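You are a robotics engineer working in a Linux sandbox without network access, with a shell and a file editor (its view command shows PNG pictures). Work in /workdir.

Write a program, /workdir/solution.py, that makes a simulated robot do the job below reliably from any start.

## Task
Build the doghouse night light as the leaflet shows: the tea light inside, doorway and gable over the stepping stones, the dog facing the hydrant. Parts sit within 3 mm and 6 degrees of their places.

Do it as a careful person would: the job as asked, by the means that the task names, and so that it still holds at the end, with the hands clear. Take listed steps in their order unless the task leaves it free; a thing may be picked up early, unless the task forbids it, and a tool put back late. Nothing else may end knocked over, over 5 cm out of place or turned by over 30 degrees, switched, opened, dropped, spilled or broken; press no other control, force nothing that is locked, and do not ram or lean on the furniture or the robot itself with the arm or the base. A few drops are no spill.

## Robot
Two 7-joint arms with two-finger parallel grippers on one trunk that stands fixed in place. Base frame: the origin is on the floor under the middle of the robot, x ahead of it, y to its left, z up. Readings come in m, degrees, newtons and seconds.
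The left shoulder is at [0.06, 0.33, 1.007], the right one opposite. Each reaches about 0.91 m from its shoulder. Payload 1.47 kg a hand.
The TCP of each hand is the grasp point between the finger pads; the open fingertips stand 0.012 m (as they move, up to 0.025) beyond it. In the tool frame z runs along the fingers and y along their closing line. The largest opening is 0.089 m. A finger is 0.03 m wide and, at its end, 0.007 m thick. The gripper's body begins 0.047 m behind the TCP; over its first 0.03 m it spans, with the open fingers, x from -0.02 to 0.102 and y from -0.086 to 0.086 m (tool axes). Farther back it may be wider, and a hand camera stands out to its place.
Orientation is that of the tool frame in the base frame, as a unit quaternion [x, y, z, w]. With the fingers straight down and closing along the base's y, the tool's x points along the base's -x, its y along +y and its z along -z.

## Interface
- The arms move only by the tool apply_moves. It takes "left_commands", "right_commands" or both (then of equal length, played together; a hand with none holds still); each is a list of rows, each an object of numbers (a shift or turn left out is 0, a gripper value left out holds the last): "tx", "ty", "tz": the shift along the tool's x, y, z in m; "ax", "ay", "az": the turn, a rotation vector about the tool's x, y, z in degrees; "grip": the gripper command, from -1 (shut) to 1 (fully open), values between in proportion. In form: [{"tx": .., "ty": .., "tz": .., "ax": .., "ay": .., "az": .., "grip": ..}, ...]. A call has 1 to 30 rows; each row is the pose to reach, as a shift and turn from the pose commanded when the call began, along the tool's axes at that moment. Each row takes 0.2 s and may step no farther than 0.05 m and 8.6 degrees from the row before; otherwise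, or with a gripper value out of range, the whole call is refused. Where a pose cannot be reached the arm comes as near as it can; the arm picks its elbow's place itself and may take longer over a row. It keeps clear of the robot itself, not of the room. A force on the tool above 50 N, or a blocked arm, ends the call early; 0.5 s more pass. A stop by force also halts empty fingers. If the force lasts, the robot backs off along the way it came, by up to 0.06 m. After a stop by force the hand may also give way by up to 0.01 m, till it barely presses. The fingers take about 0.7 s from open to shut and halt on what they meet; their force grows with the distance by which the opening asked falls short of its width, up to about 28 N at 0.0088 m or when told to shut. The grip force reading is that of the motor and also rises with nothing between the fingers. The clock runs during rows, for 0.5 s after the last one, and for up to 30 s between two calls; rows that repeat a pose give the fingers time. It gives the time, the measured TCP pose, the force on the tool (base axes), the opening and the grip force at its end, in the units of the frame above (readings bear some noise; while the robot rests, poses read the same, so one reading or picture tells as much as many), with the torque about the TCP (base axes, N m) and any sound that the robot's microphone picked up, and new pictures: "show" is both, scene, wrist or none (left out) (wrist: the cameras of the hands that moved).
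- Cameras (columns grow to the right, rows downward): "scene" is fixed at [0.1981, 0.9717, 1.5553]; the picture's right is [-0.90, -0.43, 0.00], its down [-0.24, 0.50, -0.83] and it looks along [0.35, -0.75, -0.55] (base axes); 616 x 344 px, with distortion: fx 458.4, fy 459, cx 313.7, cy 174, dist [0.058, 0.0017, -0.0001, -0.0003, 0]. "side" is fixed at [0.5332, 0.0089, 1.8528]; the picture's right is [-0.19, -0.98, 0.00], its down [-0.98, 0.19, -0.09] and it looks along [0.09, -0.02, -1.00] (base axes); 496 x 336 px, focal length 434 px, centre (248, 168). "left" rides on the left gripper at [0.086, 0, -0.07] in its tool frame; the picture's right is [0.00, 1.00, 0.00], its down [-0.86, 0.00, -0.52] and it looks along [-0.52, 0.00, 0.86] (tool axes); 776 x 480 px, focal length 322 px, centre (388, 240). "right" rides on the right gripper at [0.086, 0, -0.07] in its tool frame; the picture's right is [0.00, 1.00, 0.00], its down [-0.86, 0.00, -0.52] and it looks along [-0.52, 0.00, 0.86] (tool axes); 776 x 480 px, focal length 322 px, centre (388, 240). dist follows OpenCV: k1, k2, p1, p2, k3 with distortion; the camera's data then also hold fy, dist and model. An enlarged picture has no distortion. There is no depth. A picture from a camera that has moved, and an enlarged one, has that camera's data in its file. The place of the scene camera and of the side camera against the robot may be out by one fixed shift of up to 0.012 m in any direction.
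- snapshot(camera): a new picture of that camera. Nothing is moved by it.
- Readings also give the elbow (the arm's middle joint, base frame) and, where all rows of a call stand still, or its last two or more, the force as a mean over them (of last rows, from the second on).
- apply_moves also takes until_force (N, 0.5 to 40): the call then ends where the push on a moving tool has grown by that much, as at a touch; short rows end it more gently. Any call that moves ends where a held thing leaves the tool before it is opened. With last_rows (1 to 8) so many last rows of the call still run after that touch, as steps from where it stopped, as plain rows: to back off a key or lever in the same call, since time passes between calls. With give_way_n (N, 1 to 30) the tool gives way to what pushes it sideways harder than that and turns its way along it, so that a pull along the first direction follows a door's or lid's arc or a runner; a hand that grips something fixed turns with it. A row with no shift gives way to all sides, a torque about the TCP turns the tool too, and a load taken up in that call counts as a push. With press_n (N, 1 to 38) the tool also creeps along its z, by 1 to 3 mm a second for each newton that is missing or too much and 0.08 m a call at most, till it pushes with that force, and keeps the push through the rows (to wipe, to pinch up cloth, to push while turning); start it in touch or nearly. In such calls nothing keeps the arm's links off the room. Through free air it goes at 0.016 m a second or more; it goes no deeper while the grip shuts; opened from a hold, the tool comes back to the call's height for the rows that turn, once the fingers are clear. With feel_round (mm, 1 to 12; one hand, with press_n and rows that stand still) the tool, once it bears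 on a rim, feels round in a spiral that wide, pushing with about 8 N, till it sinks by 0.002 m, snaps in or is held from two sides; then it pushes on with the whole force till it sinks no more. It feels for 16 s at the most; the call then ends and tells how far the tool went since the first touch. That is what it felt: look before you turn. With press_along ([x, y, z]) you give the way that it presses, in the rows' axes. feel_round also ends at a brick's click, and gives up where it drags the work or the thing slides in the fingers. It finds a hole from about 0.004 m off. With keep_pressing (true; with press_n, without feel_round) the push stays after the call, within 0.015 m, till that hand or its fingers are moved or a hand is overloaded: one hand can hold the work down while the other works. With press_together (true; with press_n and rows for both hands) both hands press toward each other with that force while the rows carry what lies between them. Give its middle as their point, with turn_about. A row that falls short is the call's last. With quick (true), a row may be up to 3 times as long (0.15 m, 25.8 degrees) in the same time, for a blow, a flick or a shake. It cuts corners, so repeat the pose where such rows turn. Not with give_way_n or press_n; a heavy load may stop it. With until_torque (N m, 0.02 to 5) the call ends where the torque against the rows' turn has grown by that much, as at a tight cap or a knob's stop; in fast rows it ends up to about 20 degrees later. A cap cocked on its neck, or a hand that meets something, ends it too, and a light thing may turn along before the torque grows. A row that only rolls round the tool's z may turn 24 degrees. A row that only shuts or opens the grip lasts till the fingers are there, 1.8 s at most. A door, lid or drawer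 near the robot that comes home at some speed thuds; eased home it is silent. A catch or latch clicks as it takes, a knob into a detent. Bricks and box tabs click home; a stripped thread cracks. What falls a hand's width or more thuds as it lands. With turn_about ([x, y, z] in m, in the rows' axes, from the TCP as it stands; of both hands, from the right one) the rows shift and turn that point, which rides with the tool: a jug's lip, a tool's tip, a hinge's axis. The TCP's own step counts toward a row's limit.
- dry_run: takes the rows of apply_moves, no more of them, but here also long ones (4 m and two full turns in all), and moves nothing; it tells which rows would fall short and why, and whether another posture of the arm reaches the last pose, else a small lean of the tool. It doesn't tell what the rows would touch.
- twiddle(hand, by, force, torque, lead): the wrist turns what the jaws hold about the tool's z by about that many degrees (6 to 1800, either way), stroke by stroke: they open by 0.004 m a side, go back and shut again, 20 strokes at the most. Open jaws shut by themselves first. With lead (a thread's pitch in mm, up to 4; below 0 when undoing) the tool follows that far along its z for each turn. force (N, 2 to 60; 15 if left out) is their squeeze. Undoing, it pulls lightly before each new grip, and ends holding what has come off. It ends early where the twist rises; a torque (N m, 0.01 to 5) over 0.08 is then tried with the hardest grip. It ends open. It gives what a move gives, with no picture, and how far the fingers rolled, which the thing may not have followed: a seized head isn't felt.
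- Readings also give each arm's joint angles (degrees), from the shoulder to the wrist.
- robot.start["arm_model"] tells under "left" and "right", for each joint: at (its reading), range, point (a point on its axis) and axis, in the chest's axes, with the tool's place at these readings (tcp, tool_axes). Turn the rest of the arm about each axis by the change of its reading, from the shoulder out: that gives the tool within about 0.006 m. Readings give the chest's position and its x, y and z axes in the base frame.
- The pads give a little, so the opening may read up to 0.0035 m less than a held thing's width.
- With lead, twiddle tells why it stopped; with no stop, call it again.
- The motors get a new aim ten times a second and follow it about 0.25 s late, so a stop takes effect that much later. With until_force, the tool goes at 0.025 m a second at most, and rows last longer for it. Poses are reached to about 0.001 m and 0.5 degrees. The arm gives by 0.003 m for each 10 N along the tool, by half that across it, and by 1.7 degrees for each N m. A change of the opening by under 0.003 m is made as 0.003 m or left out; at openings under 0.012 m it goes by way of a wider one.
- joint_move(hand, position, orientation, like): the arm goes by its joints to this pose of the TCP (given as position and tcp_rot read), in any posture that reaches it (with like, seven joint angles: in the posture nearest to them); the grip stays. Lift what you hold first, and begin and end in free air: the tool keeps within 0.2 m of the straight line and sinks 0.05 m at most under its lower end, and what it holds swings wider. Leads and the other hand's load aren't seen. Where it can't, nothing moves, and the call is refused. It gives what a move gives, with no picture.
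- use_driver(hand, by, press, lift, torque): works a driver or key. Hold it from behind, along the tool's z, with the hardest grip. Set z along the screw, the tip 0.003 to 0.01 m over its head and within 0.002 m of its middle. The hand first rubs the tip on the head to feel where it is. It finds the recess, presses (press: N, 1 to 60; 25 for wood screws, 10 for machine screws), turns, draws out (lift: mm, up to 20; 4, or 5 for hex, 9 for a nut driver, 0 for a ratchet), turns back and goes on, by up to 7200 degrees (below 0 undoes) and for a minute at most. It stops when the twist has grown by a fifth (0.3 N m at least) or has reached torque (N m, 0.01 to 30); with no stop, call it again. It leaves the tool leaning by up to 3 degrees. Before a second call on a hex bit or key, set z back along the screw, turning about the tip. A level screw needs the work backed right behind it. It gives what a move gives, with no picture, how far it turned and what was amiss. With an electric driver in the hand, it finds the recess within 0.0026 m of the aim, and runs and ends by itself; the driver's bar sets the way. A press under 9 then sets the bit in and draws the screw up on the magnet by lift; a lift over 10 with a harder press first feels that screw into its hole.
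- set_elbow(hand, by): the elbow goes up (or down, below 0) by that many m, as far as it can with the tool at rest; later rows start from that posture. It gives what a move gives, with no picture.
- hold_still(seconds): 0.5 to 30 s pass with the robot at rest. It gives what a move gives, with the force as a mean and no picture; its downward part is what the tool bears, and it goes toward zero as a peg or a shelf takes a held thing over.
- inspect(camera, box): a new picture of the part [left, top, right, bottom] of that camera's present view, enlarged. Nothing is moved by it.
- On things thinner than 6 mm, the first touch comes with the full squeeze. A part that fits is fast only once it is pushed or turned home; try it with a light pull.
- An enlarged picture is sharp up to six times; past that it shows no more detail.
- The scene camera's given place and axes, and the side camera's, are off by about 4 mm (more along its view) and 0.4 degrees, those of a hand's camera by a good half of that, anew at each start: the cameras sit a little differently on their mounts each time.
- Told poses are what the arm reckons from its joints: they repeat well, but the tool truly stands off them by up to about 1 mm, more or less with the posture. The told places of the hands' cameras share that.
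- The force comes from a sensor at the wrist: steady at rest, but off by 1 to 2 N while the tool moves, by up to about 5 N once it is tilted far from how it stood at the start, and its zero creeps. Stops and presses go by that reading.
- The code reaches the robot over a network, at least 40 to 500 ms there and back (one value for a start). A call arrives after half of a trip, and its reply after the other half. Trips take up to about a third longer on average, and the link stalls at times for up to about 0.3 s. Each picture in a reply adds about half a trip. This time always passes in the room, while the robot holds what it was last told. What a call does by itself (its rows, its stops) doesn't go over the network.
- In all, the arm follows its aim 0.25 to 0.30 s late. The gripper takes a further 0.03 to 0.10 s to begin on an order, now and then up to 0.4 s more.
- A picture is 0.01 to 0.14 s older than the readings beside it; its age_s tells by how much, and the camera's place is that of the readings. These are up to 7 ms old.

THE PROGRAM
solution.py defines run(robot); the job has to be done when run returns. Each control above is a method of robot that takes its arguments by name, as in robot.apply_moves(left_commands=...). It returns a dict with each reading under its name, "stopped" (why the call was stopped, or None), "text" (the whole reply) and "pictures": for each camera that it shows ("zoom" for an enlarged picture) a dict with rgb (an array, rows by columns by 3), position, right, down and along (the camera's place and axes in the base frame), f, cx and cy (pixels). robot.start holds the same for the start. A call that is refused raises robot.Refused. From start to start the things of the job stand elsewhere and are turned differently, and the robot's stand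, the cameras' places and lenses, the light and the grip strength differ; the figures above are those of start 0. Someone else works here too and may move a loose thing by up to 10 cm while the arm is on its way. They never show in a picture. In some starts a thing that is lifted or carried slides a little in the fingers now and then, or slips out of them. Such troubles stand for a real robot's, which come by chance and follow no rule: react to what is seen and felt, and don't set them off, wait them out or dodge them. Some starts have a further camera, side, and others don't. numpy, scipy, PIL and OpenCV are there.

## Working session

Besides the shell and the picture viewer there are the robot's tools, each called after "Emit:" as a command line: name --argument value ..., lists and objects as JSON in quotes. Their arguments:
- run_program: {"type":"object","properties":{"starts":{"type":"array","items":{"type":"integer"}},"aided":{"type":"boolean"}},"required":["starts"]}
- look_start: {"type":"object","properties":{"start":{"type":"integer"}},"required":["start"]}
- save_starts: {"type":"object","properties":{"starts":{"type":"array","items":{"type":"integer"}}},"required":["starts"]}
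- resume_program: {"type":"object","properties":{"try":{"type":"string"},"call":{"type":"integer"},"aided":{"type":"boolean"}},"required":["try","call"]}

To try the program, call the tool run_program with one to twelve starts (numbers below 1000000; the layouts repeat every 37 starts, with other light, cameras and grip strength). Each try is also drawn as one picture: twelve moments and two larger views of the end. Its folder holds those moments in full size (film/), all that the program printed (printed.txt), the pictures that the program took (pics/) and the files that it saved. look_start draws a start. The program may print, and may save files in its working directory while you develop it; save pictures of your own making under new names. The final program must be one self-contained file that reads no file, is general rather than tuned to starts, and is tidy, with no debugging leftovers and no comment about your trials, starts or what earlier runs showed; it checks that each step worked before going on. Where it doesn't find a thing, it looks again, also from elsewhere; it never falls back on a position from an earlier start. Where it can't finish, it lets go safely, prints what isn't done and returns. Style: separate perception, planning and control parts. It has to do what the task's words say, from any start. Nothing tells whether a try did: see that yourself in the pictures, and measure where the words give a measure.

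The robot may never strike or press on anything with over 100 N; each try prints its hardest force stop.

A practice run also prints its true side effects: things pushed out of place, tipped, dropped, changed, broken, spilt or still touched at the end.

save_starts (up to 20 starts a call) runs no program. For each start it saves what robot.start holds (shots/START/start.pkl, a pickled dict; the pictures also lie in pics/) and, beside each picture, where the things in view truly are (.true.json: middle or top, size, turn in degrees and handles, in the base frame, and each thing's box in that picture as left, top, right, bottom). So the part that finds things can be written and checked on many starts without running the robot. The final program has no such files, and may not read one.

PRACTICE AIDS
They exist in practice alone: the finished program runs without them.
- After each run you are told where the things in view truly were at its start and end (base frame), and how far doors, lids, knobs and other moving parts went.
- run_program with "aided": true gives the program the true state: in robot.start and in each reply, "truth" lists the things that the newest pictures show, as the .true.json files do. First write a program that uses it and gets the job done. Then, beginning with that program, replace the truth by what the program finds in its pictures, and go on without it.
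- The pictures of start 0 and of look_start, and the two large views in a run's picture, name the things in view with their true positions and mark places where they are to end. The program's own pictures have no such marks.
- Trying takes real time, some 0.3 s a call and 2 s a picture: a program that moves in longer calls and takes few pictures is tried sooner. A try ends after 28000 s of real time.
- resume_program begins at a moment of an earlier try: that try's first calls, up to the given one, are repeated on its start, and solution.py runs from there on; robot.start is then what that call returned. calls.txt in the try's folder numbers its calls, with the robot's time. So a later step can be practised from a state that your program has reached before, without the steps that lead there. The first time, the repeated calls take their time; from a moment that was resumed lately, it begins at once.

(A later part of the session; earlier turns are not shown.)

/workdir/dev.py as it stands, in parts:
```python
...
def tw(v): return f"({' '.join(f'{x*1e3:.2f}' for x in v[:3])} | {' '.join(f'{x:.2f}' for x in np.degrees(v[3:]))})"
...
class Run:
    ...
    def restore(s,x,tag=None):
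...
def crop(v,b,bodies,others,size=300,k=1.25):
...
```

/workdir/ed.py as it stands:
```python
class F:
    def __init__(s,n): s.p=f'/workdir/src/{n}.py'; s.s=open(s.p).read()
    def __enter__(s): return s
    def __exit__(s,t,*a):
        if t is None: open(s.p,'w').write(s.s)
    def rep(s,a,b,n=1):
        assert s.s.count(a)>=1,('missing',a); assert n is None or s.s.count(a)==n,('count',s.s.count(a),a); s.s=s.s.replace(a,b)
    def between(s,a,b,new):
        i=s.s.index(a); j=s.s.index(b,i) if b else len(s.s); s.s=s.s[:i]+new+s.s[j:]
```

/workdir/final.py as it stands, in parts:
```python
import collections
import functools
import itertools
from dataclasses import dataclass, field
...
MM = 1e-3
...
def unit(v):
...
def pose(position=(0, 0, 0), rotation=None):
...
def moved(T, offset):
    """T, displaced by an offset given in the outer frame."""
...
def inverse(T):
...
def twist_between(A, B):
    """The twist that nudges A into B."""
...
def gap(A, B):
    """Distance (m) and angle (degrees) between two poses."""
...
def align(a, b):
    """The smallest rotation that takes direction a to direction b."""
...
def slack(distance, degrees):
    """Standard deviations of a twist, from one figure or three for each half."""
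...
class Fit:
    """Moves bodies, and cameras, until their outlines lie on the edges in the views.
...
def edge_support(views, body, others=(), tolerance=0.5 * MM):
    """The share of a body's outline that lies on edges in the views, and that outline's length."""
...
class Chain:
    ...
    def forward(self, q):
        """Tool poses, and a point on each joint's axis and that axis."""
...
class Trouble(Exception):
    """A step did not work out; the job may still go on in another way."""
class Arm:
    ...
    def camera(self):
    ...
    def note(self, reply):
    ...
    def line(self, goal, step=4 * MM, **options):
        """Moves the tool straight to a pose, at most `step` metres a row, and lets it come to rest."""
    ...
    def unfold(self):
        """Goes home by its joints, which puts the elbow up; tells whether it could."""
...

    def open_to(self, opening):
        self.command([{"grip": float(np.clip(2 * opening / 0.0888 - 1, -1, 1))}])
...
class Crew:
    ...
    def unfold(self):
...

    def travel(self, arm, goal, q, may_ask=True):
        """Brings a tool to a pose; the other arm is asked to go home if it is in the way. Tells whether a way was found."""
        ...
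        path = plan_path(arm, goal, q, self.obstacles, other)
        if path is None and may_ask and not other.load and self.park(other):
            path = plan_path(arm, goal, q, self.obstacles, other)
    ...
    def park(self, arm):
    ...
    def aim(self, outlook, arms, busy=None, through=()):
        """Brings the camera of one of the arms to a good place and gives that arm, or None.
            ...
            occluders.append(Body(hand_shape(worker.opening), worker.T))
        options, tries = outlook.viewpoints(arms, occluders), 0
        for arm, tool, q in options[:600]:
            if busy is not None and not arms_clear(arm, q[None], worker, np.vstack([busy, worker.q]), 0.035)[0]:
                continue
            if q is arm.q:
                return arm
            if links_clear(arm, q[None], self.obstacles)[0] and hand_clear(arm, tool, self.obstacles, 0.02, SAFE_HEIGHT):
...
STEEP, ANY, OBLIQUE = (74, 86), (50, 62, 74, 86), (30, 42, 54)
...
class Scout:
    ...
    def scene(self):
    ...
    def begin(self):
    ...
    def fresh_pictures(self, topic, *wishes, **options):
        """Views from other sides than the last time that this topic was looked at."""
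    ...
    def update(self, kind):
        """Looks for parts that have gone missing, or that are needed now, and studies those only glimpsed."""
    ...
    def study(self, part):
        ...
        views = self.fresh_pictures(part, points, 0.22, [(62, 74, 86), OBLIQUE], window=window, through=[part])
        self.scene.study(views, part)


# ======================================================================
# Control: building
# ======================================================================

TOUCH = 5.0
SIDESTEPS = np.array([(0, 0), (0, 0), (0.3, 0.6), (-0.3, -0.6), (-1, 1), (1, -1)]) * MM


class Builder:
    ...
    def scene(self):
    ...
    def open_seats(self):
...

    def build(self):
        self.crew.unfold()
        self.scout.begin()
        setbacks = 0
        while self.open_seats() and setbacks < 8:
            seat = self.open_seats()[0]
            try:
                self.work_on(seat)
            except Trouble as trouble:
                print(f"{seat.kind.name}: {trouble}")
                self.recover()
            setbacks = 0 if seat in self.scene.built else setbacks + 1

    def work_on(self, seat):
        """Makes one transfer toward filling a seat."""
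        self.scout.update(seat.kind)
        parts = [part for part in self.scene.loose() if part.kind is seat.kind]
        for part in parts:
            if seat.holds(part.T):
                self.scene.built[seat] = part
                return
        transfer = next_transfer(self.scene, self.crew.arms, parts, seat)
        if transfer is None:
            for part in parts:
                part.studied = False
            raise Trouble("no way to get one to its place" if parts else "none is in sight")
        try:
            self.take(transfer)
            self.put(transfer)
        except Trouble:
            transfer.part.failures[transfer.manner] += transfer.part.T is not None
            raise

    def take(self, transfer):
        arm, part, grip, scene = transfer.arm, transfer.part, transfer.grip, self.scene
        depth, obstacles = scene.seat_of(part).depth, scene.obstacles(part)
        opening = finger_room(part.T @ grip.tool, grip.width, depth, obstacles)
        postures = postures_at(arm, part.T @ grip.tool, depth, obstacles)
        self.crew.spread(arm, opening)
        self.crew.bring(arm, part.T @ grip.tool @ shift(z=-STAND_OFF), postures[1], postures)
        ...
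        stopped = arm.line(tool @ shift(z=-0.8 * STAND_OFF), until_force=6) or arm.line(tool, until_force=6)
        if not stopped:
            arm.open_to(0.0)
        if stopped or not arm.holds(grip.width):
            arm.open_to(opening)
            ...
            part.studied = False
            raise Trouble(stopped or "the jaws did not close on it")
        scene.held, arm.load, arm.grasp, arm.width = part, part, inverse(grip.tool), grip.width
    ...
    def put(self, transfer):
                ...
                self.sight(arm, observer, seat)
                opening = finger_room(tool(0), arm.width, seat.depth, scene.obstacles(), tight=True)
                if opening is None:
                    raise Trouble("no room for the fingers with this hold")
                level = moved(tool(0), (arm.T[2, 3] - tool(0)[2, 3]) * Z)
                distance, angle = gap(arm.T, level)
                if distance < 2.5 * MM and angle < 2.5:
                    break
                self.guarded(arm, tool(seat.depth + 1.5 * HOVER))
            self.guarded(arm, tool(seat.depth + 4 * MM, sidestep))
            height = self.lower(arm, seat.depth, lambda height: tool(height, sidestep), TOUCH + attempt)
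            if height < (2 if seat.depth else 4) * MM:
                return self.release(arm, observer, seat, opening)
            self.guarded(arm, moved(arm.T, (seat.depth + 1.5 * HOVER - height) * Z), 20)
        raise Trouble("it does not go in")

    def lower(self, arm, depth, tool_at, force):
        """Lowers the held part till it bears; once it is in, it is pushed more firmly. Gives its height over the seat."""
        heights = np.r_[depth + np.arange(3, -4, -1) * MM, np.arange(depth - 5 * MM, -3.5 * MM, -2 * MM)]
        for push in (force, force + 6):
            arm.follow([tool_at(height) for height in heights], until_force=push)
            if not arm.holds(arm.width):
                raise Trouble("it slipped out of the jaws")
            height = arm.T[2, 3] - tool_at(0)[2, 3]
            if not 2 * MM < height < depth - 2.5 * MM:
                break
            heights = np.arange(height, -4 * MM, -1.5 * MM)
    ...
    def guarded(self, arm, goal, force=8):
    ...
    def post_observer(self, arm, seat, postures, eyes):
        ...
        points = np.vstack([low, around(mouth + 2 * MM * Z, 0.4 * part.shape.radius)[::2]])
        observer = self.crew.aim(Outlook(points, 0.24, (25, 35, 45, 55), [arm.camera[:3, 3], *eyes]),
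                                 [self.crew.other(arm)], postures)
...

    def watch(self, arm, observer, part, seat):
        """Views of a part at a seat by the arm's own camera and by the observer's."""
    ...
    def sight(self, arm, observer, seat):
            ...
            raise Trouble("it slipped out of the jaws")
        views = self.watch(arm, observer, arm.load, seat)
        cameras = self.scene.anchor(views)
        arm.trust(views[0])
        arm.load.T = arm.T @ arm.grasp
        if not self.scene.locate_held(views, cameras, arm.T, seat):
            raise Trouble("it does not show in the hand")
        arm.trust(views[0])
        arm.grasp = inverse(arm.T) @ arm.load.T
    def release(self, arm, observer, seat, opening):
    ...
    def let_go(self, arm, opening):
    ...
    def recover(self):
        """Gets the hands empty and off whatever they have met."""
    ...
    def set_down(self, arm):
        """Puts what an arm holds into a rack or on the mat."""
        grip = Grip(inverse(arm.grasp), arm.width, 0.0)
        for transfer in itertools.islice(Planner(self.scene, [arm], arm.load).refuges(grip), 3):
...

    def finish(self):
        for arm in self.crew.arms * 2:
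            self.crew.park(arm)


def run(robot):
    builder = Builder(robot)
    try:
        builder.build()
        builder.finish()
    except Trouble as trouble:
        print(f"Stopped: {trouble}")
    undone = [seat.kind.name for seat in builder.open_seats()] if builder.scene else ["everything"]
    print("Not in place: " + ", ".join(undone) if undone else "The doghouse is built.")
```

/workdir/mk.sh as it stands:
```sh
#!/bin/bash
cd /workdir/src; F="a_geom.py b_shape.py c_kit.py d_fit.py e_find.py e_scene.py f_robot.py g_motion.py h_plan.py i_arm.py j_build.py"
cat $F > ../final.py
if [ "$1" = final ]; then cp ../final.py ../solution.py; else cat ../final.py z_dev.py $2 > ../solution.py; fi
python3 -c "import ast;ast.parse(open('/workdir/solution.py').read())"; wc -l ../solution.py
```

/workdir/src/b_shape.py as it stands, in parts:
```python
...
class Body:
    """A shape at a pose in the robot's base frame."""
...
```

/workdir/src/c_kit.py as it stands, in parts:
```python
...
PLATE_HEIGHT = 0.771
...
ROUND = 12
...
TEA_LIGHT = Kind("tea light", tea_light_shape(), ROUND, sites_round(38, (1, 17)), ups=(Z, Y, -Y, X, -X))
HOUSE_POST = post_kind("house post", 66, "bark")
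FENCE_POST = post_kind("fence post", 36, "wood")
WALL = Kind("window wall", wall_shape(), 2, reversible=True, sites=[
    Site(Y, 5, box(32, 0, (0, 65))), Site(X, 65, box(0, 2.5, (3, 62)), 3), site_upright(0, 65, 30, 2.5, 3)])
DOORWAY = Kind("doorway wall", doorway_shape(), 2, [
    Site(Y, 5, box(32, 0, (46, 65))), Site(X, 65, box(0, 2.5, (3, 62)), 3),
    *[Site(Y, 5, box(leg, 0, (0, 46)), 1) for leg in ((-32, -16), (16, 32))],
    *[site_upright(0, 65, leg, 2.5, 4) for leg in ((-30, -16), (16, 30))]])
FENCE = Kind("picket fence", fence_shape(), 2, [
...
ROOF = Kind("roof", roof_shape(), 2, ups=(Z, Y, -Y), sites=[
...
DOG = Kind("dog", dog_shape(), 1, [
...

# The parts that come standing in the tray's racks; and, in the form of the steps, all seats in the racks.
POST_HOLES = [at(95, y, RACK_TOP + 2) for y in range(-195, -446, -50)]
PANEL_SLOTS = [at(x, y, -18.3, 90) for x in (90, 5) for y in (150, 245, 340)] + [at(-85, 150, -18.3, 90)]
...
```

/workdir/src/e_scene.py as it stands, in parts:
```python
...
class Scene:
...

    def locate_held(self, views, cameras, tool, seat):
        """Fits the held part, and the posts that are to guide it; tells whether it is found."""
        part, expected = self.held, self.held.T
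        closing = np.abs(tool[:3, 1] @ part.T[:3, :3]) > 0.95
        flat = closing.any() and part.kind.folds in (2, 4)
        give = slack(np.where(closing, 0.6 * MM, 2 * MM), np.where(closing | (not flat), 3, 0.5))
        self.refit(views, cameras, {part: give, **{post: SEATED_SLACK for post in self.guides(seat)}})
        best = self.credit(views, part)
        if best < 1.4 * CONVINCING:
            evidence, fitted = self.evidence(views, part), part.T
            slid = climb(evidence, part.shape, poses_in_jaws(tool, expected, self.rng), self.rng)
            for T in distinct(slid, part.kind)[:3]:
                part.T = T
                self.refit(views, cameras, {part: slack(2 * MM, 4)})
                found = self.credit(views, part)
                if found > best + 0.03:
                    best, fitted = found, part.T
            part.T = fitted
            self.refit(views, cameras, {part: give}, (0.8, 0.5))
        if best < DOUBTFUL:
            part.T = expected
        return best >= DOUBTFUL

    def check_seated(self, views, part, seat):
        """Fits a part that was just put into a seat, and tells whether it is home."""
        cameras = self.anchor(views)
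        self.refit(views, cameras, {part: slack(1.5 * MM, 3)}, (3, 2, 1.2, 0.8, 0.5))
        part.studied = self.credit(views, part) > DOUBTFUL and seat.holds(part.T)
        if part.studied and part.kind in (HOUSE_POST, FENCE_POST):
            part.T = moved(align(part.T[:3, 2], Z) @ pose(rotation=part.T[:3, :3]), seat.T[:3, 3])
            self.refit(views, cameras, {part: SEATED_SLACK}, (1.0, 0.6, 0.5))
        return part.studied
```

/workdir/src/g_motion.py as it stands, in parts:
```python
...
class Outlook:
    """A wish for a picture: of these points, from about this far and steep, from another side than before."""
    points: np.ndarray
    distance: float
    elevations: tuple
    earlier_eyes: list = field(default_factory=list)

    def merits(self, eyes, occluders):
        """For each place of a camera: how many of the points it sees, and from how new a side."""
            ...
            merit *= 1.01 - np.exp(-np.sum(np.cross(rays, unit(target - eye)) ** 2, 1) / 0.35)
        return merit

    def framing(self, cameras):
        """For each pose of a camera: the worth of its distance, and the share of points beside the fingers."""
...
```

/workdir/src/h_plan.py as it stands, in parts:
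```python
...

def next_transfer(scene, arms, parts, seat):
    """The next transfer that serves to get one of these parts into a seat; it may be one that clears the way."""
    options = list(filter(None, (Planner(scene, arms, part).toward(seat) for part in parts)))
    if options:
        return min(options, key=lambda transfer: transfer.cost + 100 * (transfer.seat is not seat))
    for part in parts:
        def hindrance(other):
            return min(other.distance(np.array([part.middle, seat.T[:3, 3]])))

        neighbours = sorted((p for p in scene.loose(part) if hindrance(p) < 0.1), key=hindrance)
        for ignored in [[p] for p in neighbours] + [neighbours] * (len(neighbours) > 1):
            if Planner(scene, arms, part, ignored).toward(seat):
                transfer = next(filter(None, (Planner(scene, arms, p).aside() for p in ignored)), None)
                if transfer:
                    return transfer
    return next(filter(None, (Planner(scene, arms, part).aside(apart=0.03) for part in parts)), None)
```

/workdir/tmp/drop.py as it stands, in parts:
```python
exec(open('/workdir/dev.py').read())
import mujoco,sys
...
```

```bash
cd /workdir && cat > tmp/e3.py <<'E'
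from ed import F
with F('e_scene') as f:
    f.between("    def locate_held(self","    def check_seated",'''    def locate_held(self, views, cameras, tool, seat):
        """Fits the held part, and the posts that are to guide it; tells whether it is found."""
        part, expected = self.held, self.held.T
        closing = np.abs(tool[:3, 1] @ part.T[:3, :3]) > 0.95
        flat = closing.any() and part.kind.folds in (2, 4)
        give = slack(np.where(closing, 0.6 * MM, 2 * MM), np.where(closing | (not flat), 3, 0.5))
        self.refit(views, cameras, {part: give, **{post: SEATED_SLACK for post in self.guides(seat)}})
        best, fitted = self.credit(views, part) + 0.04, part.T
        slid = climb(self.evidence(views, part), part.shape, poses_in_jaws(tool, expected, self.rng), self.rng)
        for T in distinct([fitted, *slid], part.kind)[1:4]:
            part.T = T
            self.refit(views, cameras, {part: slack(2 * MM, 4)})
            best, fitted = max((best, fitted), (self.credit(views, part), part.T), key=lambda fit: fit[0])
        part.T = fitted
        self.refit(views, cameras, {part: give}, (0.8, 0.5))
        if part.kind.folds == ROUND:
            part.T = moved(align(expected[:3, 2], part.T[:3, 2]) @ pose(rotation=expected[:3, :3]), part.T[:3, 3])
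        if best < DOUBTFUL:
            part.T = expected
        return best >= DOUBTFUL

    def follow_plate(self, views, guesses=()):
        """Finds the plate anew if it has slid on the mat, and takes along what is built; tells whether it has."""
        others = [part for part in self.parts if part.T is not None]
        best, length = edge_support(views, self.plate, others)
        if best > 0.6 or length < 0.3:
            return False
        found, eyes = None, [view.T for view in views]
        for T in [self.plate.T, *guesses]:
            trial = Body(self.plate.shape, T)
            Fit(views, {trial: slack((5 * MM, 5 * MM, 0.1 * MM), (0.02, 0.02, 3))}, [self.tray], others,
                CAMERA_SLACK).run((8, 5, 3, 2, 1.2, 0.8, 0.6))
            support = edge_support(views, trial, others)[0]
            if support > max(best + 0.12, 0.55):
                best, found = support, trial.T @ inverse(self.plate.T)
            for view, eye in zip(views, eyes):
                view.T = eye
        for body in [self.plate, *self.built.values()] if found is not None else []:
            body.T = found @ body.T
        return found is not None

    def audit(self, views):
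        """Checks what is built against views; parts that show and are not home any more count as loose."""
        self.anchor(views)
        if self.follow_plate(views, (plate.T for plate in map(fit_plate, views) if plate)):
            self.anchor(views)
        for seat, part in list(self.built.items()):
            trial, others = Body(part.shape, part.T), self.obstacles(part)
            if edge_support(views, part, others)[1] > 5 * part.shape.radius:
                Fit(views, {trial: slack(1.5 * MM, 3)}, others=others).run((3, 2, 1.2, 0.8, 0.5))
                if not seat.holds(trial.T) or credit(self.evidence(views, part), trial, others, enough=3) < DOUBTFUL:
                    self.unbuild(part)

    def unbuild(self, part):
        part.studied = False
        self.built = {seat: other for seat, other in self.built.items() if other is not part}

''')
with F('g_motion') as f:
    f.rep('''    """A wish for a picture: of these points, from about this far and steep, from another side than before."""
''','''    """A wish for a picture: of these points, from about this far and steep, from another side than before.

    axis: a line along which it is best to look, if there is one.
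    """
''')
    f.rep("    earlier_eyes: list = field(default_factory=list)\n","    earlier_eyes: list = field(default_factory=list)\n    axis: np.ndarray = None\n")
    f.rep("/ 0.35)\n        return merit\n","/ 0.35)\n        return merit if self.axis is None else merit * (0.5 + 0.5 * np.abs(rays @ self.axis))\n")
with F('i_arm') as f:
    f.rep('''    def open_to(self, opening):''','''    def raise_elbow(self):
        """Puts the elbow back up where it has sagged; the tool stays at rest."""
        usual, met = self.chain.solve([self.told])
        wanted, present = self.chain.forward(np.array([usual[0], self.q]))[1][:, 3, 2]
        if met[0] and wanted - present > 0.03:
            with contextlib.suppress(self.robot.Refused):
                self.note(self.robot.set_elbow(hand=self.side, by=float(wanted - present + 0.01)))

    @property
    def is_twisted(self):
        """Whether the shoulder or the wrist has turned over."""
        q = np.degrees(self.q)
        return abs(q[2]) > 90 or abs(q[4]) > 140 or q[5] < 0

    def open_to(self, opening):''')
    f.between("    def travel(self","        if path is None and may_ask",'''    def straighten(self, arm):
        """Gets an arm into its usual kind of posture."""
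        arm.raise_elbow()
        if arm.is_twisted:
            back = unit((arm.chain.shoulder - arm.T[:3, 3]) * (1, 1, 0))
            arm.line(moved(arm.T, max(arm.home[2, 3] - arm.T[2, 3], 0) * (Z + 0.3 * back)), step=0.02)
            if arm.T[2, 3] > arm.home[2, 3] - 0.05:
                arm.unfold()

    def travel(self, arm, goal, q, may_ask=True):
        """Brings a tool to a pose, if need be after sending the other arm home. Tells whether a way was found."""
        other = self.other(arm)
        self.straighten(arm)
        path = plan_path(arm, goal, q, self.obstacles, other)
        if path is None and not hand_clear(arm, arm.T, self.obstacles, 0.01):
            arm.line(moved(arm.T, 0.04 * Z), until_force=8)
            path = plan_path(arm, goal, q, self.obstacles, other)
''')
    f.between("        options, tries = outlook.viewpoints","            if q is arm.q:",'''        options, tries = outlook.viewpoints(arms, occluders), 0
        if busy is not None and options:
            clear = arms_clear(arms[0], np.array([q for _, _, q in options]), worker, np.vstack([busy, worker.q]), 0.035)
            options = list(itertools.compress(options, clear))
        for arm, tool, q in options[:600]:
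''')
with F('a_geom') as f:
    f.rep("import collections\n","import collections\nimport contextlib\n")
with F('h_plan') as f:
    f.between("def next_transfer",None,'''def next_transfer(scene, arms, parts, seat):
    """The next transfer that serves to get one of these parts into a seat; it may be one that clears the way."""
    options = list(filter(None, (Planner(scene, arms, part).toward(seat) for part in parts)))
    if options:
        return min(options, key=lambda transfer: transfer.cost + 100 * (transfer.seat is not seat))
    for search in (functools.partial(clearing_transfer, kinds=()), freeing_transfer,
                   functools.partial(clearing_transfer, kinds=(WALL, DOORWAY, FENCE, TREE, DOG, BONE))):
        transfer = next(filter(None, (search(scene, arms, part, seat) for part in parts)), None)
        if transfer:
            return transfer
    return None


def freeing_transfer(scene, arms, part, seat):
    """A transfer of a part to any place where it is easier to take."""
    planner = Planner(scene, arms, part)
    return planner.aside(apart=0.03) if planner.is_free(seat) else None


def clearing_transfer(scene, arms, part, seat, kinds):
    """A transfer of something that is in a part's way: a loose part, or a built one of these kinds."""
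    def hindrance(other):
        return other.distance(np.array([part.middle, seat.T[:3, 3]])).min()

    movable = scene.loose(part) + [other for other in scene.built.values() if other.kind in kinds]
    neighbours = sorted((other for other in movable if hindrance(other) < 0.1), key=hindrance)[:7]
    groups = [[other] for other in neighbours] + [neighbours[:n] for n in range(2, len(neighbours) + 1)]
    for ignored in groups:
        planner = Planner(scene, arms, part, ignored)
        if planner.is_free(seat) and planner.can_take(scene.seat_of(part)) and (planner.toward(seat) or kinds):
            transfer = next(filter(None, (Planner(scene, arms, other).aside() for other in ignored[::-1])), None)
            if transfer:
                return transfer
    return None
''')
with F('j_build') as f:
    f.rep('''        self.scene.study(views, part)
''','''        self.scene.study(views, part)

    def audit(self):
        """Looks over the plate and all that is built on it."""
        points = self.scene.grid((-80, 45), (-125, 45), [0, 50], 30)
        window = self.scene.grid((-110, 80), (-160, 85), [-20, 120], 120)
        self.scene.audit(self.fresh_pictures("plate", points, 0.3, [STEEP, OBLIQUE, OBLIQUE], window=window,
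                                             through=list(self.scene.built.values())))
''')
    f.between("TOUCH = 5.0","SIDESTEPS","TOUCH = 5.0\nATTEMPTS = 16\n")
    f.between("    def build(self):","    def work_on",'''    def build(self):
        self.crew.unfold()
        self.scout.begin()
        for _ in range(3):
            for _ in range(2 * len(self.scene.seats)):
                if self.open_seats() and not self.fill(self.open_seats()[0]):
                    return
            self.scout.audit()
            if not self.open_seats():
                return

    def fill(self, seat):
        """Works on a seat till it is filled, and tells whether it is. After any trouble the plate is looked over."""
        doubt = False
        for _ in range(ATTEMPTS):
            try:
                self.scout.update(seat.kind)
                if doubt:
                    doubt = False
                    self.scout.audit()
                    self.scout.update(seat.kind)
                if self.awaits_others(seat):
                    return True
                self.work_on(seat)
            except Trouble as trouble:
                print(f"{seat.kind.name}: {trouble}")
                doubt = True
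                with contextlib.suppress(Trouble):
                    self.recover()
            if seat in self.scene.built:
                return True
        return False

    def awaits_others(self, seat):
        """Whether a step has to wait because something that it rests on, or shuts in, has come loose."""
        before = self.scene.seats[:self.scene.seats.index(seat)]
        return any(other.kind in NEEDS.get(seat.kind, ()) and other not in self.scene.built for other in before)

''')
    f.rep('''        self.scout.update(seat.kind)
        parts = [part''','''        parts = [part''')
    f.between("        opening = finger_room(part.T @ grip.tool","        self.crew.spread",'''        opening = finger_room(part.T @ grip.tool, grip.width, depth, obstacles)
        postures = postures_at(arm, part.T @ grip.tool, depth, obstacles)
''')
    f.rep('''        if not stopped:
            arm.open_to(0.0)
''','''        if stopped and gap(arm.T, tool)[0] < 1.5 * MM:
            stopped = None
        scene.unbuild(part)
        if not stopped:
            arm.open_to(0.0)
''')
    f.rep('''            part.studied = False
            raise Trouble(stopped or "the jaws''','''            raise Trouble(stopped or "the jaws''')
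    f.between("                opening = finger_room(tool(0)","        raise Trouble(\"it does not go in\")",'''                level = moved(tool(0), (arm.T[2, 3] - tool(0)[2, 3]) * Z)
                distance, angle = gap(arm.T, level)
                if distance < 2.5 * MM and angle < 2.5:
                    break
                if not hand_clear(arm, tool(seat.depth + 1.5 * HOVER), scene.obstacles(), MM):
                    raise Trouble("no room for the hand with this hold")
                self.guarded(arm, tool(seat.depth + 1.5 * HOVER))
            room = release_room(tool(0), arm.width, seat.depth, scene.obstacles())
            if room is None:
                raise Trouble("no room for the fingers with this hold")
            short, opening = room
            depth = max(seat.depth - short, 0)
            self.guarded(arm, tool(short + depth + 4 * MM, sidestep))
            height = self.lower(arm, depth, lambda height: tool(short + height, sidestep), TOUCH + attempt)
            if height < (2 if depth else 4) * MM:
                return self.release(arm, observer, seat, opening)
            self.guarded(arm, moved(arm.T, (depth + 1.5 * HOVER - height) * Z), 20)
''')
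    f.between("        observer = self.crew.aim(Outlook(points","    def watch",'''        for distance in (0.24, 0.36):
            outlook = Outlook(points, distance, (25, 35, 45, 55), [arm.camera[:3, 3], *eyes], arm.T[:3, 1])
            observer = self.crew.aim(outlook, [self.crew.other(arm)], postures)
            if observer:
                eyes.append(observer.camera[:3, 3])
                return observer
        return None

''')
    f.rep('''        if not arm.holds(arm.width):
            raise Trouble("it slipped out of the jaws")
        views = self.watch(arm, observer, arm.load, seat)
        cameras = self.scene.anchor(views)
''','''        views = self.watch(arm, observer, arm.load, seat)
        if not arm.holds(arm.width):
            raise Trouble("it slipped out of the jaws")
        cameras = self.scene.anchor(views)
        if observer and seat in self.scene.seats and self.scene.follow_plate(views):
            cameras = self.scene.anchor(views)
''')
    f.between("        grip = Grip(inverse(arm.grasp)","    def finish",'''        planner = Planner(self.scene, [arm], arm.load)
        for transfer in itertools.islice(planner.refuges(Grip(inverse(arm.grasp), arm.width)), 2):
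            try:
                return self.put(transfer)
            except Trouble:
                if not arm.load or not arm.holds(arm.width):
                    return self.recover()
        for place in planner.resting_places(as_it_is=True):
            tool = moved(place.T, 0.035 * Z) @ inverse(arm.grasp)
            q, met = arm.chain.solve([tool])
            if met[0] and self.crew.travel(arm, tool, q[0]):
                break
        arm.line(moved(arm.T, (PLATE_HEIGHT - 0.05 - arm.load.bottom) * Z), step=3 * MM, until_force=3)
        self.let_go(arm, arm.width + 10 * MM)

''')
    f.between("    def finish",None,'''    def finish(self):
        """Lets go of what is still held, and takes the hands away."""
        with contextlib.suppress(Trouble):
            self.recover()
        for arm in self.crew.arms * 2:
            with contextlib.suppress(Trouble):
                self.crew.park(arm)


def run(robot):
    builder = Builder(robot)
    try:
        builder.build()
    except (Trouble, robot.Refused) as trouble:
        print(f"Stopped: {trouble}")
    builder.finish()
    undone = [seat.kind.name for seat in builder.open_seats()] if builder.scene else ["everything"]
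    print("Not in place: " + ", ".join(undone) if undone else "The doghouse is built.")
''')
with F('c_kit') as f:
    f.rep('''
# The parts that come standing''','''
# The kinds that have to be in place, as far as the leaflet puts them first, before a kind can go on.
NEEDS = {WALL: (HOUSE_POST,), DOORWAY: (HOUSE_POST,), FENCE: (HOUSE_POST, FENCE_POST),
         ROOF: (TEA_LIGHT, HOUSE_POST, WALL, DOORWAY, FENCE), BONE: (ROOF,)}

# The parts that come standing''')
E
python3 tmp/e3.py; ./mk.sh; export OMP_NUM_THREADS=1 OPENBLAS_NUM_THREADS=1; timeout 550 python3 tmp/drop.py l 4 90 115 60 82 | cut -c1-400
```

```text
2668 ../solution.py
ok  4 s9 13 picket fence u0.6 at [-3, -22, 17] up [-0.0, 0.0, 1.0]  [window wall]RACK:l3w5/0/0(5s) seat:l4w5/0/0
ok  90 s16 12 picket fence u0.9 at [-14, 4, 26] up [-0.3, 0.7, 0.7]  [doorway wall]RACK:l3w5/0/0(8s) MAT:r17w34/48/0(7s) RACK:l29w65/60/30 seat:l4w5/0/0
ok  115 s19 11 picket fence u0.7 at [-10, -5, 39] up [0.7, -0.7, -0.1]  [doorway wall]RACK:r8w5/30/30(19s) RACK:l20w5/54/60 seat:l5w5/15/15
ok  60 s0 3 house post u0.0 at [146, -255, -13] up [0.0, 1.0, -0.2]  [fence post]RACK:r5w18/15/15(15s) MAT:r6w18/16/30(5s) seat:r8w18/45/45
ok  82 s30 13 picket fence u1.0 at [8, -91, 23] up [0.6, -0.8, -0.2]  [roof]MAT:r3w16/1/0(7s) MAT:l19w34/12/30(9s) RACK:r27w65/60/30 seat:l3w5/0/0
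```

```bash
cd /workdir && cat > tmp/h1.py <<'E'
exec(open('/workdir/dev.py').read())
import sys,re
for name in sys.argv[1:]:
    R=Run(name); log=open(R.dir+'/log.txt').read()
    for x in R.snaps:
        if x['tag']!='locate_held': continue
        sc,vs,a=R.restore(x); tool,seat=a[1],a[2]
        for v in vs: v.T=v.told
        cams=sc.anchor(vs); others=[p for p in sc.parts if p.T is not None]
        sup,ln=edge_support(vs,sc.plate,others); T0=sc.plate.T
        fp=len(vs)>1 and seat in sc.seats and sc.follow_plate(vs)
        if fp: cams=sc.anchor(vs)
        pre=sc.held.T; t=time.time(); r=sc.locate_held(vs,cams,tool,seat); t=time.time()-t
        old=re.search(rf"\[{x['call']} \d+s\]   held (\w+) d \((.*?)\) credit (\S+)",log); o=np.array(old[2].replace('|','').split(),float)
        d=twist_between(pre,sc.held.T); n=np.r_[d[:3]*1e3,np.degrees(d[3:])]
        if fp or np.abs(n-o)[:3].max()>0.7 or np.abs(n-o)[3:5].max()>1.5 or sup<0.62:
            print(name,x['call'],sc.held.kind.name,len(vs),f'plate {sup:.2f} {ln:.2f}',fp and tw(twist_between(T0,sc.plate.T)),'old',old[2],old[3],'new',tw(d),f'{sc.credit(vs,sc.held):.2f} {t:.1f}s',flush=True)
E
export OMP_NUM_THREADS=1 OPENBLAS_NUM_THREADS=1; (timeout 570 python3 tmp/h1.py 014_start4 014_start0 014_start1 014_start2 > tmp/d0.txt 2>&1 &  timeout 570 python3 tmp/h1.py 014_start25 014_start3 014_start6 014_start15 > tmp/d1.txt 2>&1; wait); cat tmp/d0.txt tmp/d1.txt | cut -c1-220
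```

```text
014_start4 136 house post 2 plate 0.91 0.96 False old -0.54 -0.69 0.54 | -0.26 -0.42 0.07 0.65 new (0.17 -1.65 -19.68 | -1.54 -1.18 0.55) 0.93 1.4s
014_start4 141 house post 2 plate 0.89 0.26 False old -0.95 0.06 -0.72 | 0.30 2.18 0.42 0.65 new (-1.00 -0.60 -17.39 | -1.02 1.43 1.07) 0.90 1.0s
014_start4 144 house post 2 plate 0.85 0.22 False old -2.34 0.49 -0.01 | -0.28 1.83 0.27 0.65 new (-2.45 0.04 -16.75 | -0.31 1.94 0.78) 0.90 0.8s
014_start4 423 bone sign 2 plate 0.97 0.28 False old -2.01 0.53 -0.52 | 0.02 1.48 0.02 0.65 new (-3.78 0.49 -0.53 | 0.25 -1.49 0.24) 0.72 1.4s
014_start0 336 bone sign 2 plate 0.97 0.26 False old -1.14 -0.04 -0.78 | 0.11 0.75 -0.36 0.61 new (-3.36 -0.16 -0.56 | 0.22 -2.56 -0.30) 0.70 1.2s
014_start2 378 dog 2 plate 0.00 0.00 False old -0.26 0.19 -0.00 | 0.10 -0.46 -0.17 0.61 new (-0.21 0.20 0.00 | 0.13 -0.51 -0.16) 0.61 0.5s
014_start25 94 tea light 2 plate 0.41 0.16 False old -0.07 -0.57 0.10 | -0.79 -0.07 0.39 0.64 new (0.10 -0.78 -0.10 | -1.40 -0.48 0.00) 0.64 0.7s
014_start25 180 house post 2 plate 0.61 0.93 False old 0.14 -1.79 1.70 | 0.45 0.80 -0.17 0.89 new (0.26 -1.83 1.79 | 0.47 0.80 -0.30) 0.81 0.8s
014_start25 200 house post 2 plate 0.58 0.89 False old -0.10 -1.43 -2.64 | 0.31 -1.68 0.11 0.61 new (3.61 -0.12 -2.89 | 1.90 0.50 -1.49) 0.67 1.1s
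014_start25 203 house post 2 plate 0.58 0.88 False old 0.02 0.03 0.22 | -0.09 0.14 0.16 0.61 new (4.64 -0.13 -0.55 | 0.02 1.09 -1.33) 0.63 0.8s
014_start25 363 picket fence 2 plate 0.73 0.52 False old -0.60 0.61 -12.60 | 0.95 -0.30 -0.62 0.40 new (-0.57 0.24 -0.99 | -0.17 -2.03 -0.35) 0.34 1.9s
014_start25 447 roof 2 plate 0.59 0.41 (0.15 3.86 -0.01 | -0.00 -0.00 -0.11) old 1.77 -2.32 -0.11 | -0.63 -0.15 0.11 0.69 new (-1.95 -2.23 -0.39 | -0.62 -0.18 -0.05) 0.94 1.0s
014_start25 468 bone sign 2 plate 0.71 0.26 False old -0.81 0.54 -1.09 | 0.34 5.72 -0.14 0.68 new (0.99 1.48 -4.44 | 3.07 9.80 -0.40) 0.81 1.3s
014_start25 518 tree 2 plate 0.70 0.47 False old 1.85 0.04 4.80 | -0.28 0.19 7.67 0.40 new (3.48 -0.23 -0.28 | -0.52 -2.16 -0.00) 0.37 2.4s
014_start25 524 tree 2 plate 0.00 0.00 False old -2.66 -0.70 -5.40 | 0.20 0.79 -0.17 0.65 new (-3.08 -0.43 -5.20 | 0.40 0.62 0.00) 0.61 0.8s
014_start25 557 tree 2 plate 0.00 0.00 False old -0.81 -1.14 0.10 | -0.35 -0.47 -0.42 0.82 new (-0.81 -1.19 0.10 | -0.43 -0.51 -0.00) 0.82 0.6s
014_start25 574 tree 2 plate 0.71 0.38 False old -0.55 0.48 1.47 | -0.14 1.72 -8.30 0.31 new (-0.64 0.39 2.32 | -0.51 2.17 -0.00) 0.31 2.1s
014_start25 577 tree 2 plate 0.73 0.40 False old -0.24 -0.03 0.48 | -0.46 0.12 -27.20 0.34 new (-0.34 -0.91 -3.31 | 1.05 0.86 0.00) 0.28 2.0s
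014_start25 582 tree 2 plate 0.00 0.00 False old 2.03 1.86 -6.17 | 4.35 0.50 -3.16 0.76 new (2.04 1.83 -6.20 | 4.41 0.36 0.00) 0.78 0.8s
014_start25 585 tree 2 plate 0.00 0.00 False old 0.11 -1.34 -2.31 | 1.05 -0.35 -0.98 0.78 new (0.30 -1.28 -2.21 | 1.15 -0.62 -0.00) 0.76 0.6s
014_start25 588 tree 2 plate 0.00 0.00 False old -0.12 0.06 1.19 | -0.82 0.21 -0.02 0.80 new (-0.09 0.06 0.99 | -0.69 0.11 0.00) 0.79 0.6s
014_start25 609 tree 2 plate 0.00 0.00 False old -0.93 -0.03 -1.80 | 1.41 0.47 -0.05 0.88 new (0.21 0.24 -1.76 | 1.79 -0.57 -0.00) 0.55 0.5s
014_start25 612 tree 2 plate 0.00 0.00 False old 1.21 0.21 -4.44 | 1.99 -0.63 -0.64 0.81 new (-0.32 0.08 0.70 | -0.54 0.18 0.00) 0.48 0.8s
014_start25 630 tree 2 plate 0.58 0.36 (-2.99 1.72 -0.09 | 0.01 -0.00 -0.07) old -0.35 0.83 -8.63 | 1.55 0.99 -9.92 0.38 new (-1.16 3.87 -8.58 | 1.17 1.86 -0.00) 0.53 2.1s
014_start25 679 dog 2 plate 0.00 0.00 False old -1.26 0.30 0.56 | 1.49 -0.17 0.05 0.78 new (-1.63 0.22 0.75 | 1.54 -0.38 -0.05) 0.78 0.8s
014_start25 719 dog 2 plate 0.00 0.00 False old -0.19 -0.06 0.89 | 0.01 0.30 -0.17 0.54 new (-0.22 -0.07 0.89 | 0.00 0.31 -0.17) 0.54 0.6s
014_start6 350 bone sign 2 plate 0.95 0.28 False old -0.74 -0.25 -1.37 | -0.56 -5.15 1.24 0.67 new (-3.06 -0.17 -0.64 | -0.79 -2.02 0.69) 0.74 1.5s
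```

```bash
cd /workdir && for s in 0 1 2 4 6 15; do grep -A14 "TAKE bone" runs/014_start$s/log.txt | grep -E "TAKE bone|review|held|seated|stopped|TROUBLE" | sed 's/cams.*//;s/the force on the tool.*//' | cut -c1-170; done; cat > tmp/b1.py <<'E'
exec(open('/workdir/dev.py').read())
rows=[]
for name,call in (('014_start0',336),('014_start4',423),('014_start6',350)):
    R=Run(name); sc,vs,a=R.restore(call,'locate_held')
    for v in vs: v.T=v.told
    cams=sc.anchor(vs); sc.locate_held(vs,cams,a[1],a[2])
    rows.append([crop(v,sc.held,b,sc.obstacles(),size=420,k=1.1) for v in vs for b in ([],[sc.held])])
tile(rows,'tmp/o.png')
E
python3 tmp/b1.py
```

```text
[324 841s] TAKE bone sign left at [-85, 340, 1] w12 lean 0/0 cost 2.8 -> seat [-2, 3, 119]
[327 847s]   review [('bone sign', '(-0.32 0.34 -0.69 | -0.07 0.86 -0.21) 0.68')] cam (0.61 1.30 1.29 | 0.01 -0.07 -0.02)
[336 871s]   held True d (-1.14 -0.04 -0.78 | 0.11 0.75 -0.36) credit 0.61 
[338 877s]    cmd left 13 {'until_force': 5.0} False F [0.  0.6 1.1] stopped in row 12 (left hand): 
[339 880s]    cmd left 7 {'until_force': 11.0} False F [-0.3  1.1  0.7] stopped in row 7 (left hand): 
[343 889s]   held True d (-3.27 -0.09 1.97 | 0.09 5.34 -0.06) credit 0.49 
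[346 894s]   held True d (-1.73 -0.16 4.33 | 0.06 10.16 0.16) credit 0.64 
[346 894s] TROUBLE no room for the fingers with this hold
[396 1049s] TAKE bone sign left at [-1, 116, 9] w12 lean 40/45 cost 13.9 -> mat [-61, -218, 8]
[401 1066s]   review [('bone sign', '(-0.57 -0.16 0.28 | -0.41 4.21 -0.07) 0.90')] cam (0.18 -1.60 -1.37 | 0.01 0.03 0.08)
[410 1089s]   held True d (-0.20 -0.72 -0.44 | 0.16 -3.66 0.11) credit 0.92 
[413 1092s]   held True d (0.46 0.06 0.90 | 0.01 -0.01 0.11) credit 0.92 
[422 1119s] TAKE bone sign right at [-59, -220, 7] w12 lean 45/45 cost 7.3 -> seat [-2, 3, 119]
[425 1126s]   review [('bone sign', '(0.56 -0.35 0.67 | 0.57 -1.99 0.22) 0.86')] cam (0.40 -0.70 -0.82 | -0.15 -0.03 0.03)
[434 1148s]   held True d (0.42 -0.20 1.42 | -0.13 1.87 0.65) credit 0.73 
[437 1151s]   held True d (0.26 0.15 0.32 | -0.16 0.52 0.48) credit 0.73 
[443 1162s]   seated True arm said (0.17 -0.11 0.11 | -0.24 -0.13 0.11) seen (-0.22 0.07 0.19 | -0.08 0.07 -0.98) credit 0.87
[446 1171s]   review [('tree', '(0.00 0.00 0.00 | 0.00 0.00 0.00) 0.22')] cam (1.32 0.99 3.67 | 0.09 0.08 -0.01)
[336 813s] TAKE bone sign left at [-85, 340, 1] w12 lean 0/0 cost 2.6 -> seat [-2, 3, 119]
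[339 819s]   review [('bone sign', '(-0.72 0.01 -0.50 | 0.32 0.48 -0.48) 0.87')] cam (1.48 -0.91 0.18 | -0.02 0.01 0.04)
[348 842s]   held True d (-0.58 1.07 0.40 | -0.05 0.37 -0.32) credit 0.82 
[354 853s]   seated True arm said (-0.53 0.02 0.36 | -0.04 0.04 -0.30) seen (-0.11 0.28 0.31 | 0.39 -0.00 -0.06) credit 0.85
[330 806s] TAKE bone sign left at [-85, 340, 1] w12 lean 0/0 cost 2.8 -> seat [-2, 3, 119]
[333 813s]   review [('bone sign', '(-0.41 0.17 -0.69 | -0.30 0.51 -0.28) 0.84')] cam (0.74 -0.36 0.23 | -0.03 0.01 0.02)
[342 835s]   held True d (0.62 -0.18 0.00 | -0.02 -0.13 0.03) credit 0.80 
[348 846s]   seated True arm said (-0.06 -0.31 0.08 | 0.09 0.11 -0.05) seen (0.23 -0.25 0.31 | -0.06 -0.01 0.09) credit 0.85
[411 1029s] TAKE bone sign left at [-85, 340, 1] w12 lean 0/0 cost 2.6 -> seat [-2, 2, 119]
[414 1036s]   review [('bone sign', '(-0.35 0.34 -0.26 | 0.07 0.88 -0.21) 0.67')] cam (0.72 1.14 1.28 | 0.03 -0.06 -0.01)
[423 1059s]   held True d (-2.01 0.53 -0.52 | 0.02 1.48 0.02) credit 0.65 
[426 1062s]   held True d (-2.62 -0.50 1.29 | 0.07 0.89 0.49) credit 0.67 
[428 1069s]    cmd left 13 {'until_force': 5.0} False F [-0.6  0.6  0.8] stopped in row 13 (left hand): 
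[432 1072s]   seated True arm said (-0.22 -0.49 0.37 | 0.00 -0.05 -0.03) seen (-0.23 -0.12 0.18 | -0.09 -0.13 -0.90) credit 0.84
[338 824s] TAKE bone sign left at [-85, 340, 1] w12 lean 0/0 cost 2.6 -> seat [-3, 3, 119]
[341 830s]   review [('bone sign', '(-0.23 0.28 -0.84 | 0.26 -0.03 -0.36) 0.66')] cam (0.81 1.12 1.17 | 0.02 -0.13 -0.02)
[350 852s]   held True d (-0.74 -0.25 -1.37 | -0.56 -5.15 1.24) credit 0.67 
[353 856s]   held True d (-1.99 -0.38 0.86 | 0.04 3.33 -0.38) credit 0.75 
[356 858s]   held True d (-0.22 0.29 0.74 | 0.03 1.40 -0.21) credit 0.70 
[358 864s]    cmd left 13 {'until_force': 5.0} False F [0.5 0.6 0.2] stopped in row 13 (left hand): 
[362 868s]   seated True arm said (0.36 -0.23 0.04 | 0.07 -0.01 -0.18) seen (-0.02 -0.12 0.64 | -0.25 1.41 -0.53) credit 0.79
[353 835s] TAKE bone sign left at [-85, 341, 1] w12 lean 16/15 cost 3.0 -> seat [-2, 3, 119]
[356 841s]   review [('bone sign', '(-0.96 0.23 -0.06 | 0.02 -0.66 -0.26) 0.83')] cam (0.35 -1.13 -0.70 | 0.06 -0.13 -0.09)
[365 862s]   held True d (-1.12 0.41 0.08 | -0.08 -0.11 -0.17) credit 0.85 
[367 868s]    cmd left 13 {'until_force': 5.0} False F [0.4 1.1 0.3] stopped in row 13 (left hand): 
[371 872s]   seated True arm said (-0.32 -0.12 0.67 | -0.11 0.21 -0.08) seen (-0.32 -0.19 0.21 | 0.05 0.11 -0.11) credit 0.86
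[374 880s]   review [('tree', '(0.00 0.00 0.00 | 0.00 0.00 0.00) 0.25')] cam (-1.11 -0.46 0.81 | 0.08 -0.02 -0.11)
[383 901s]   held True d (-1.57 1.12 1.39 | 0.45 -0.33 0.74) credit 0.58 
```

View /workdir/tmp/o.png

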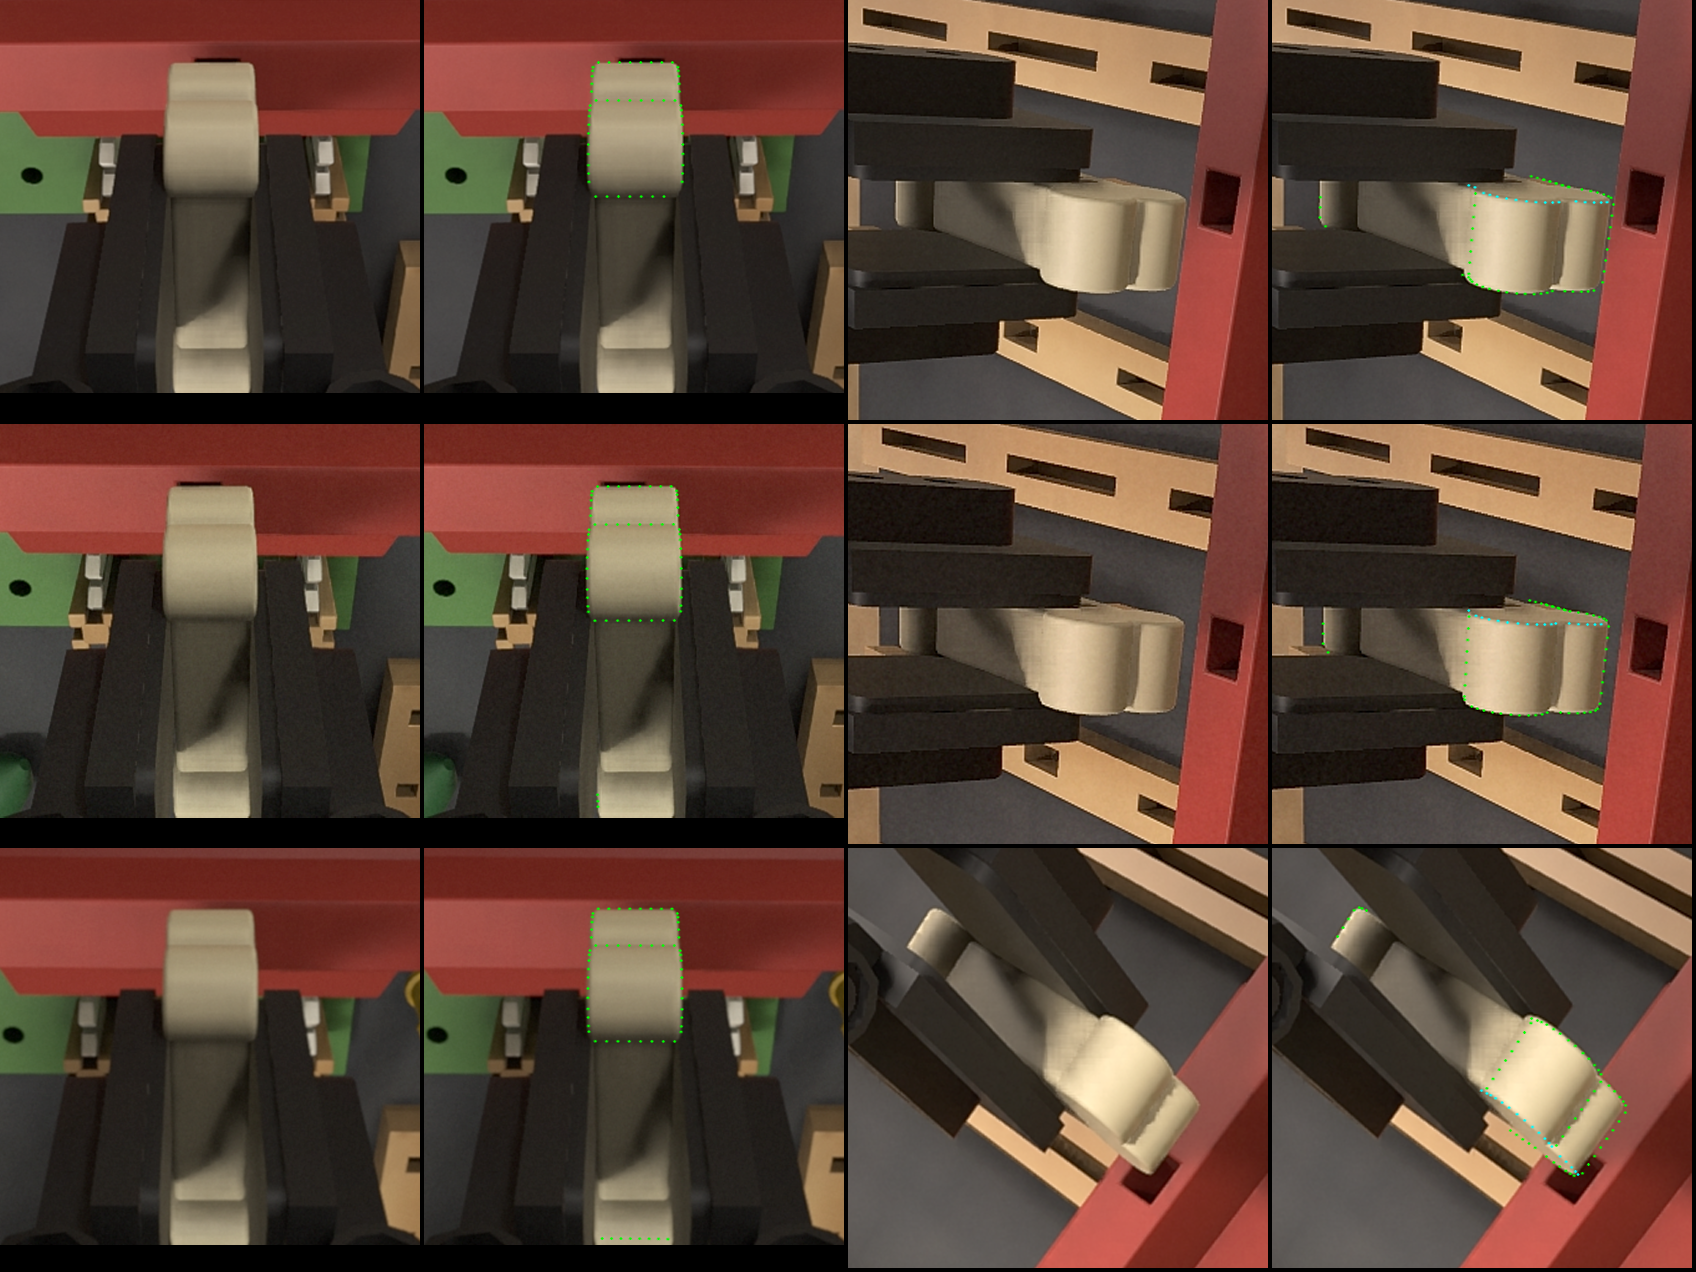

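```bash
cd /workdir && cat > tmp/b2.py <<'E'
exec(open('/workdir/dev.py').read())
rows=[]
for name,call in (('014_start0',327),('014_start2',333)):
    R=Run(name); sc,vs,a=R.restore(call,'review'); v=vs[0]
    r=[draw(v,[sc.tray,*a[0]],sc.obstacles(),s=1.1)]; v.T=v.told; r.append(draw(v,[sc.tray,*a[0]],sc.obstacles(),s=1.1)); rows.append(r)
tile(rows,'tmp/o.png')
E
python3 tmp/b2.py
```

```text
(no output)
```

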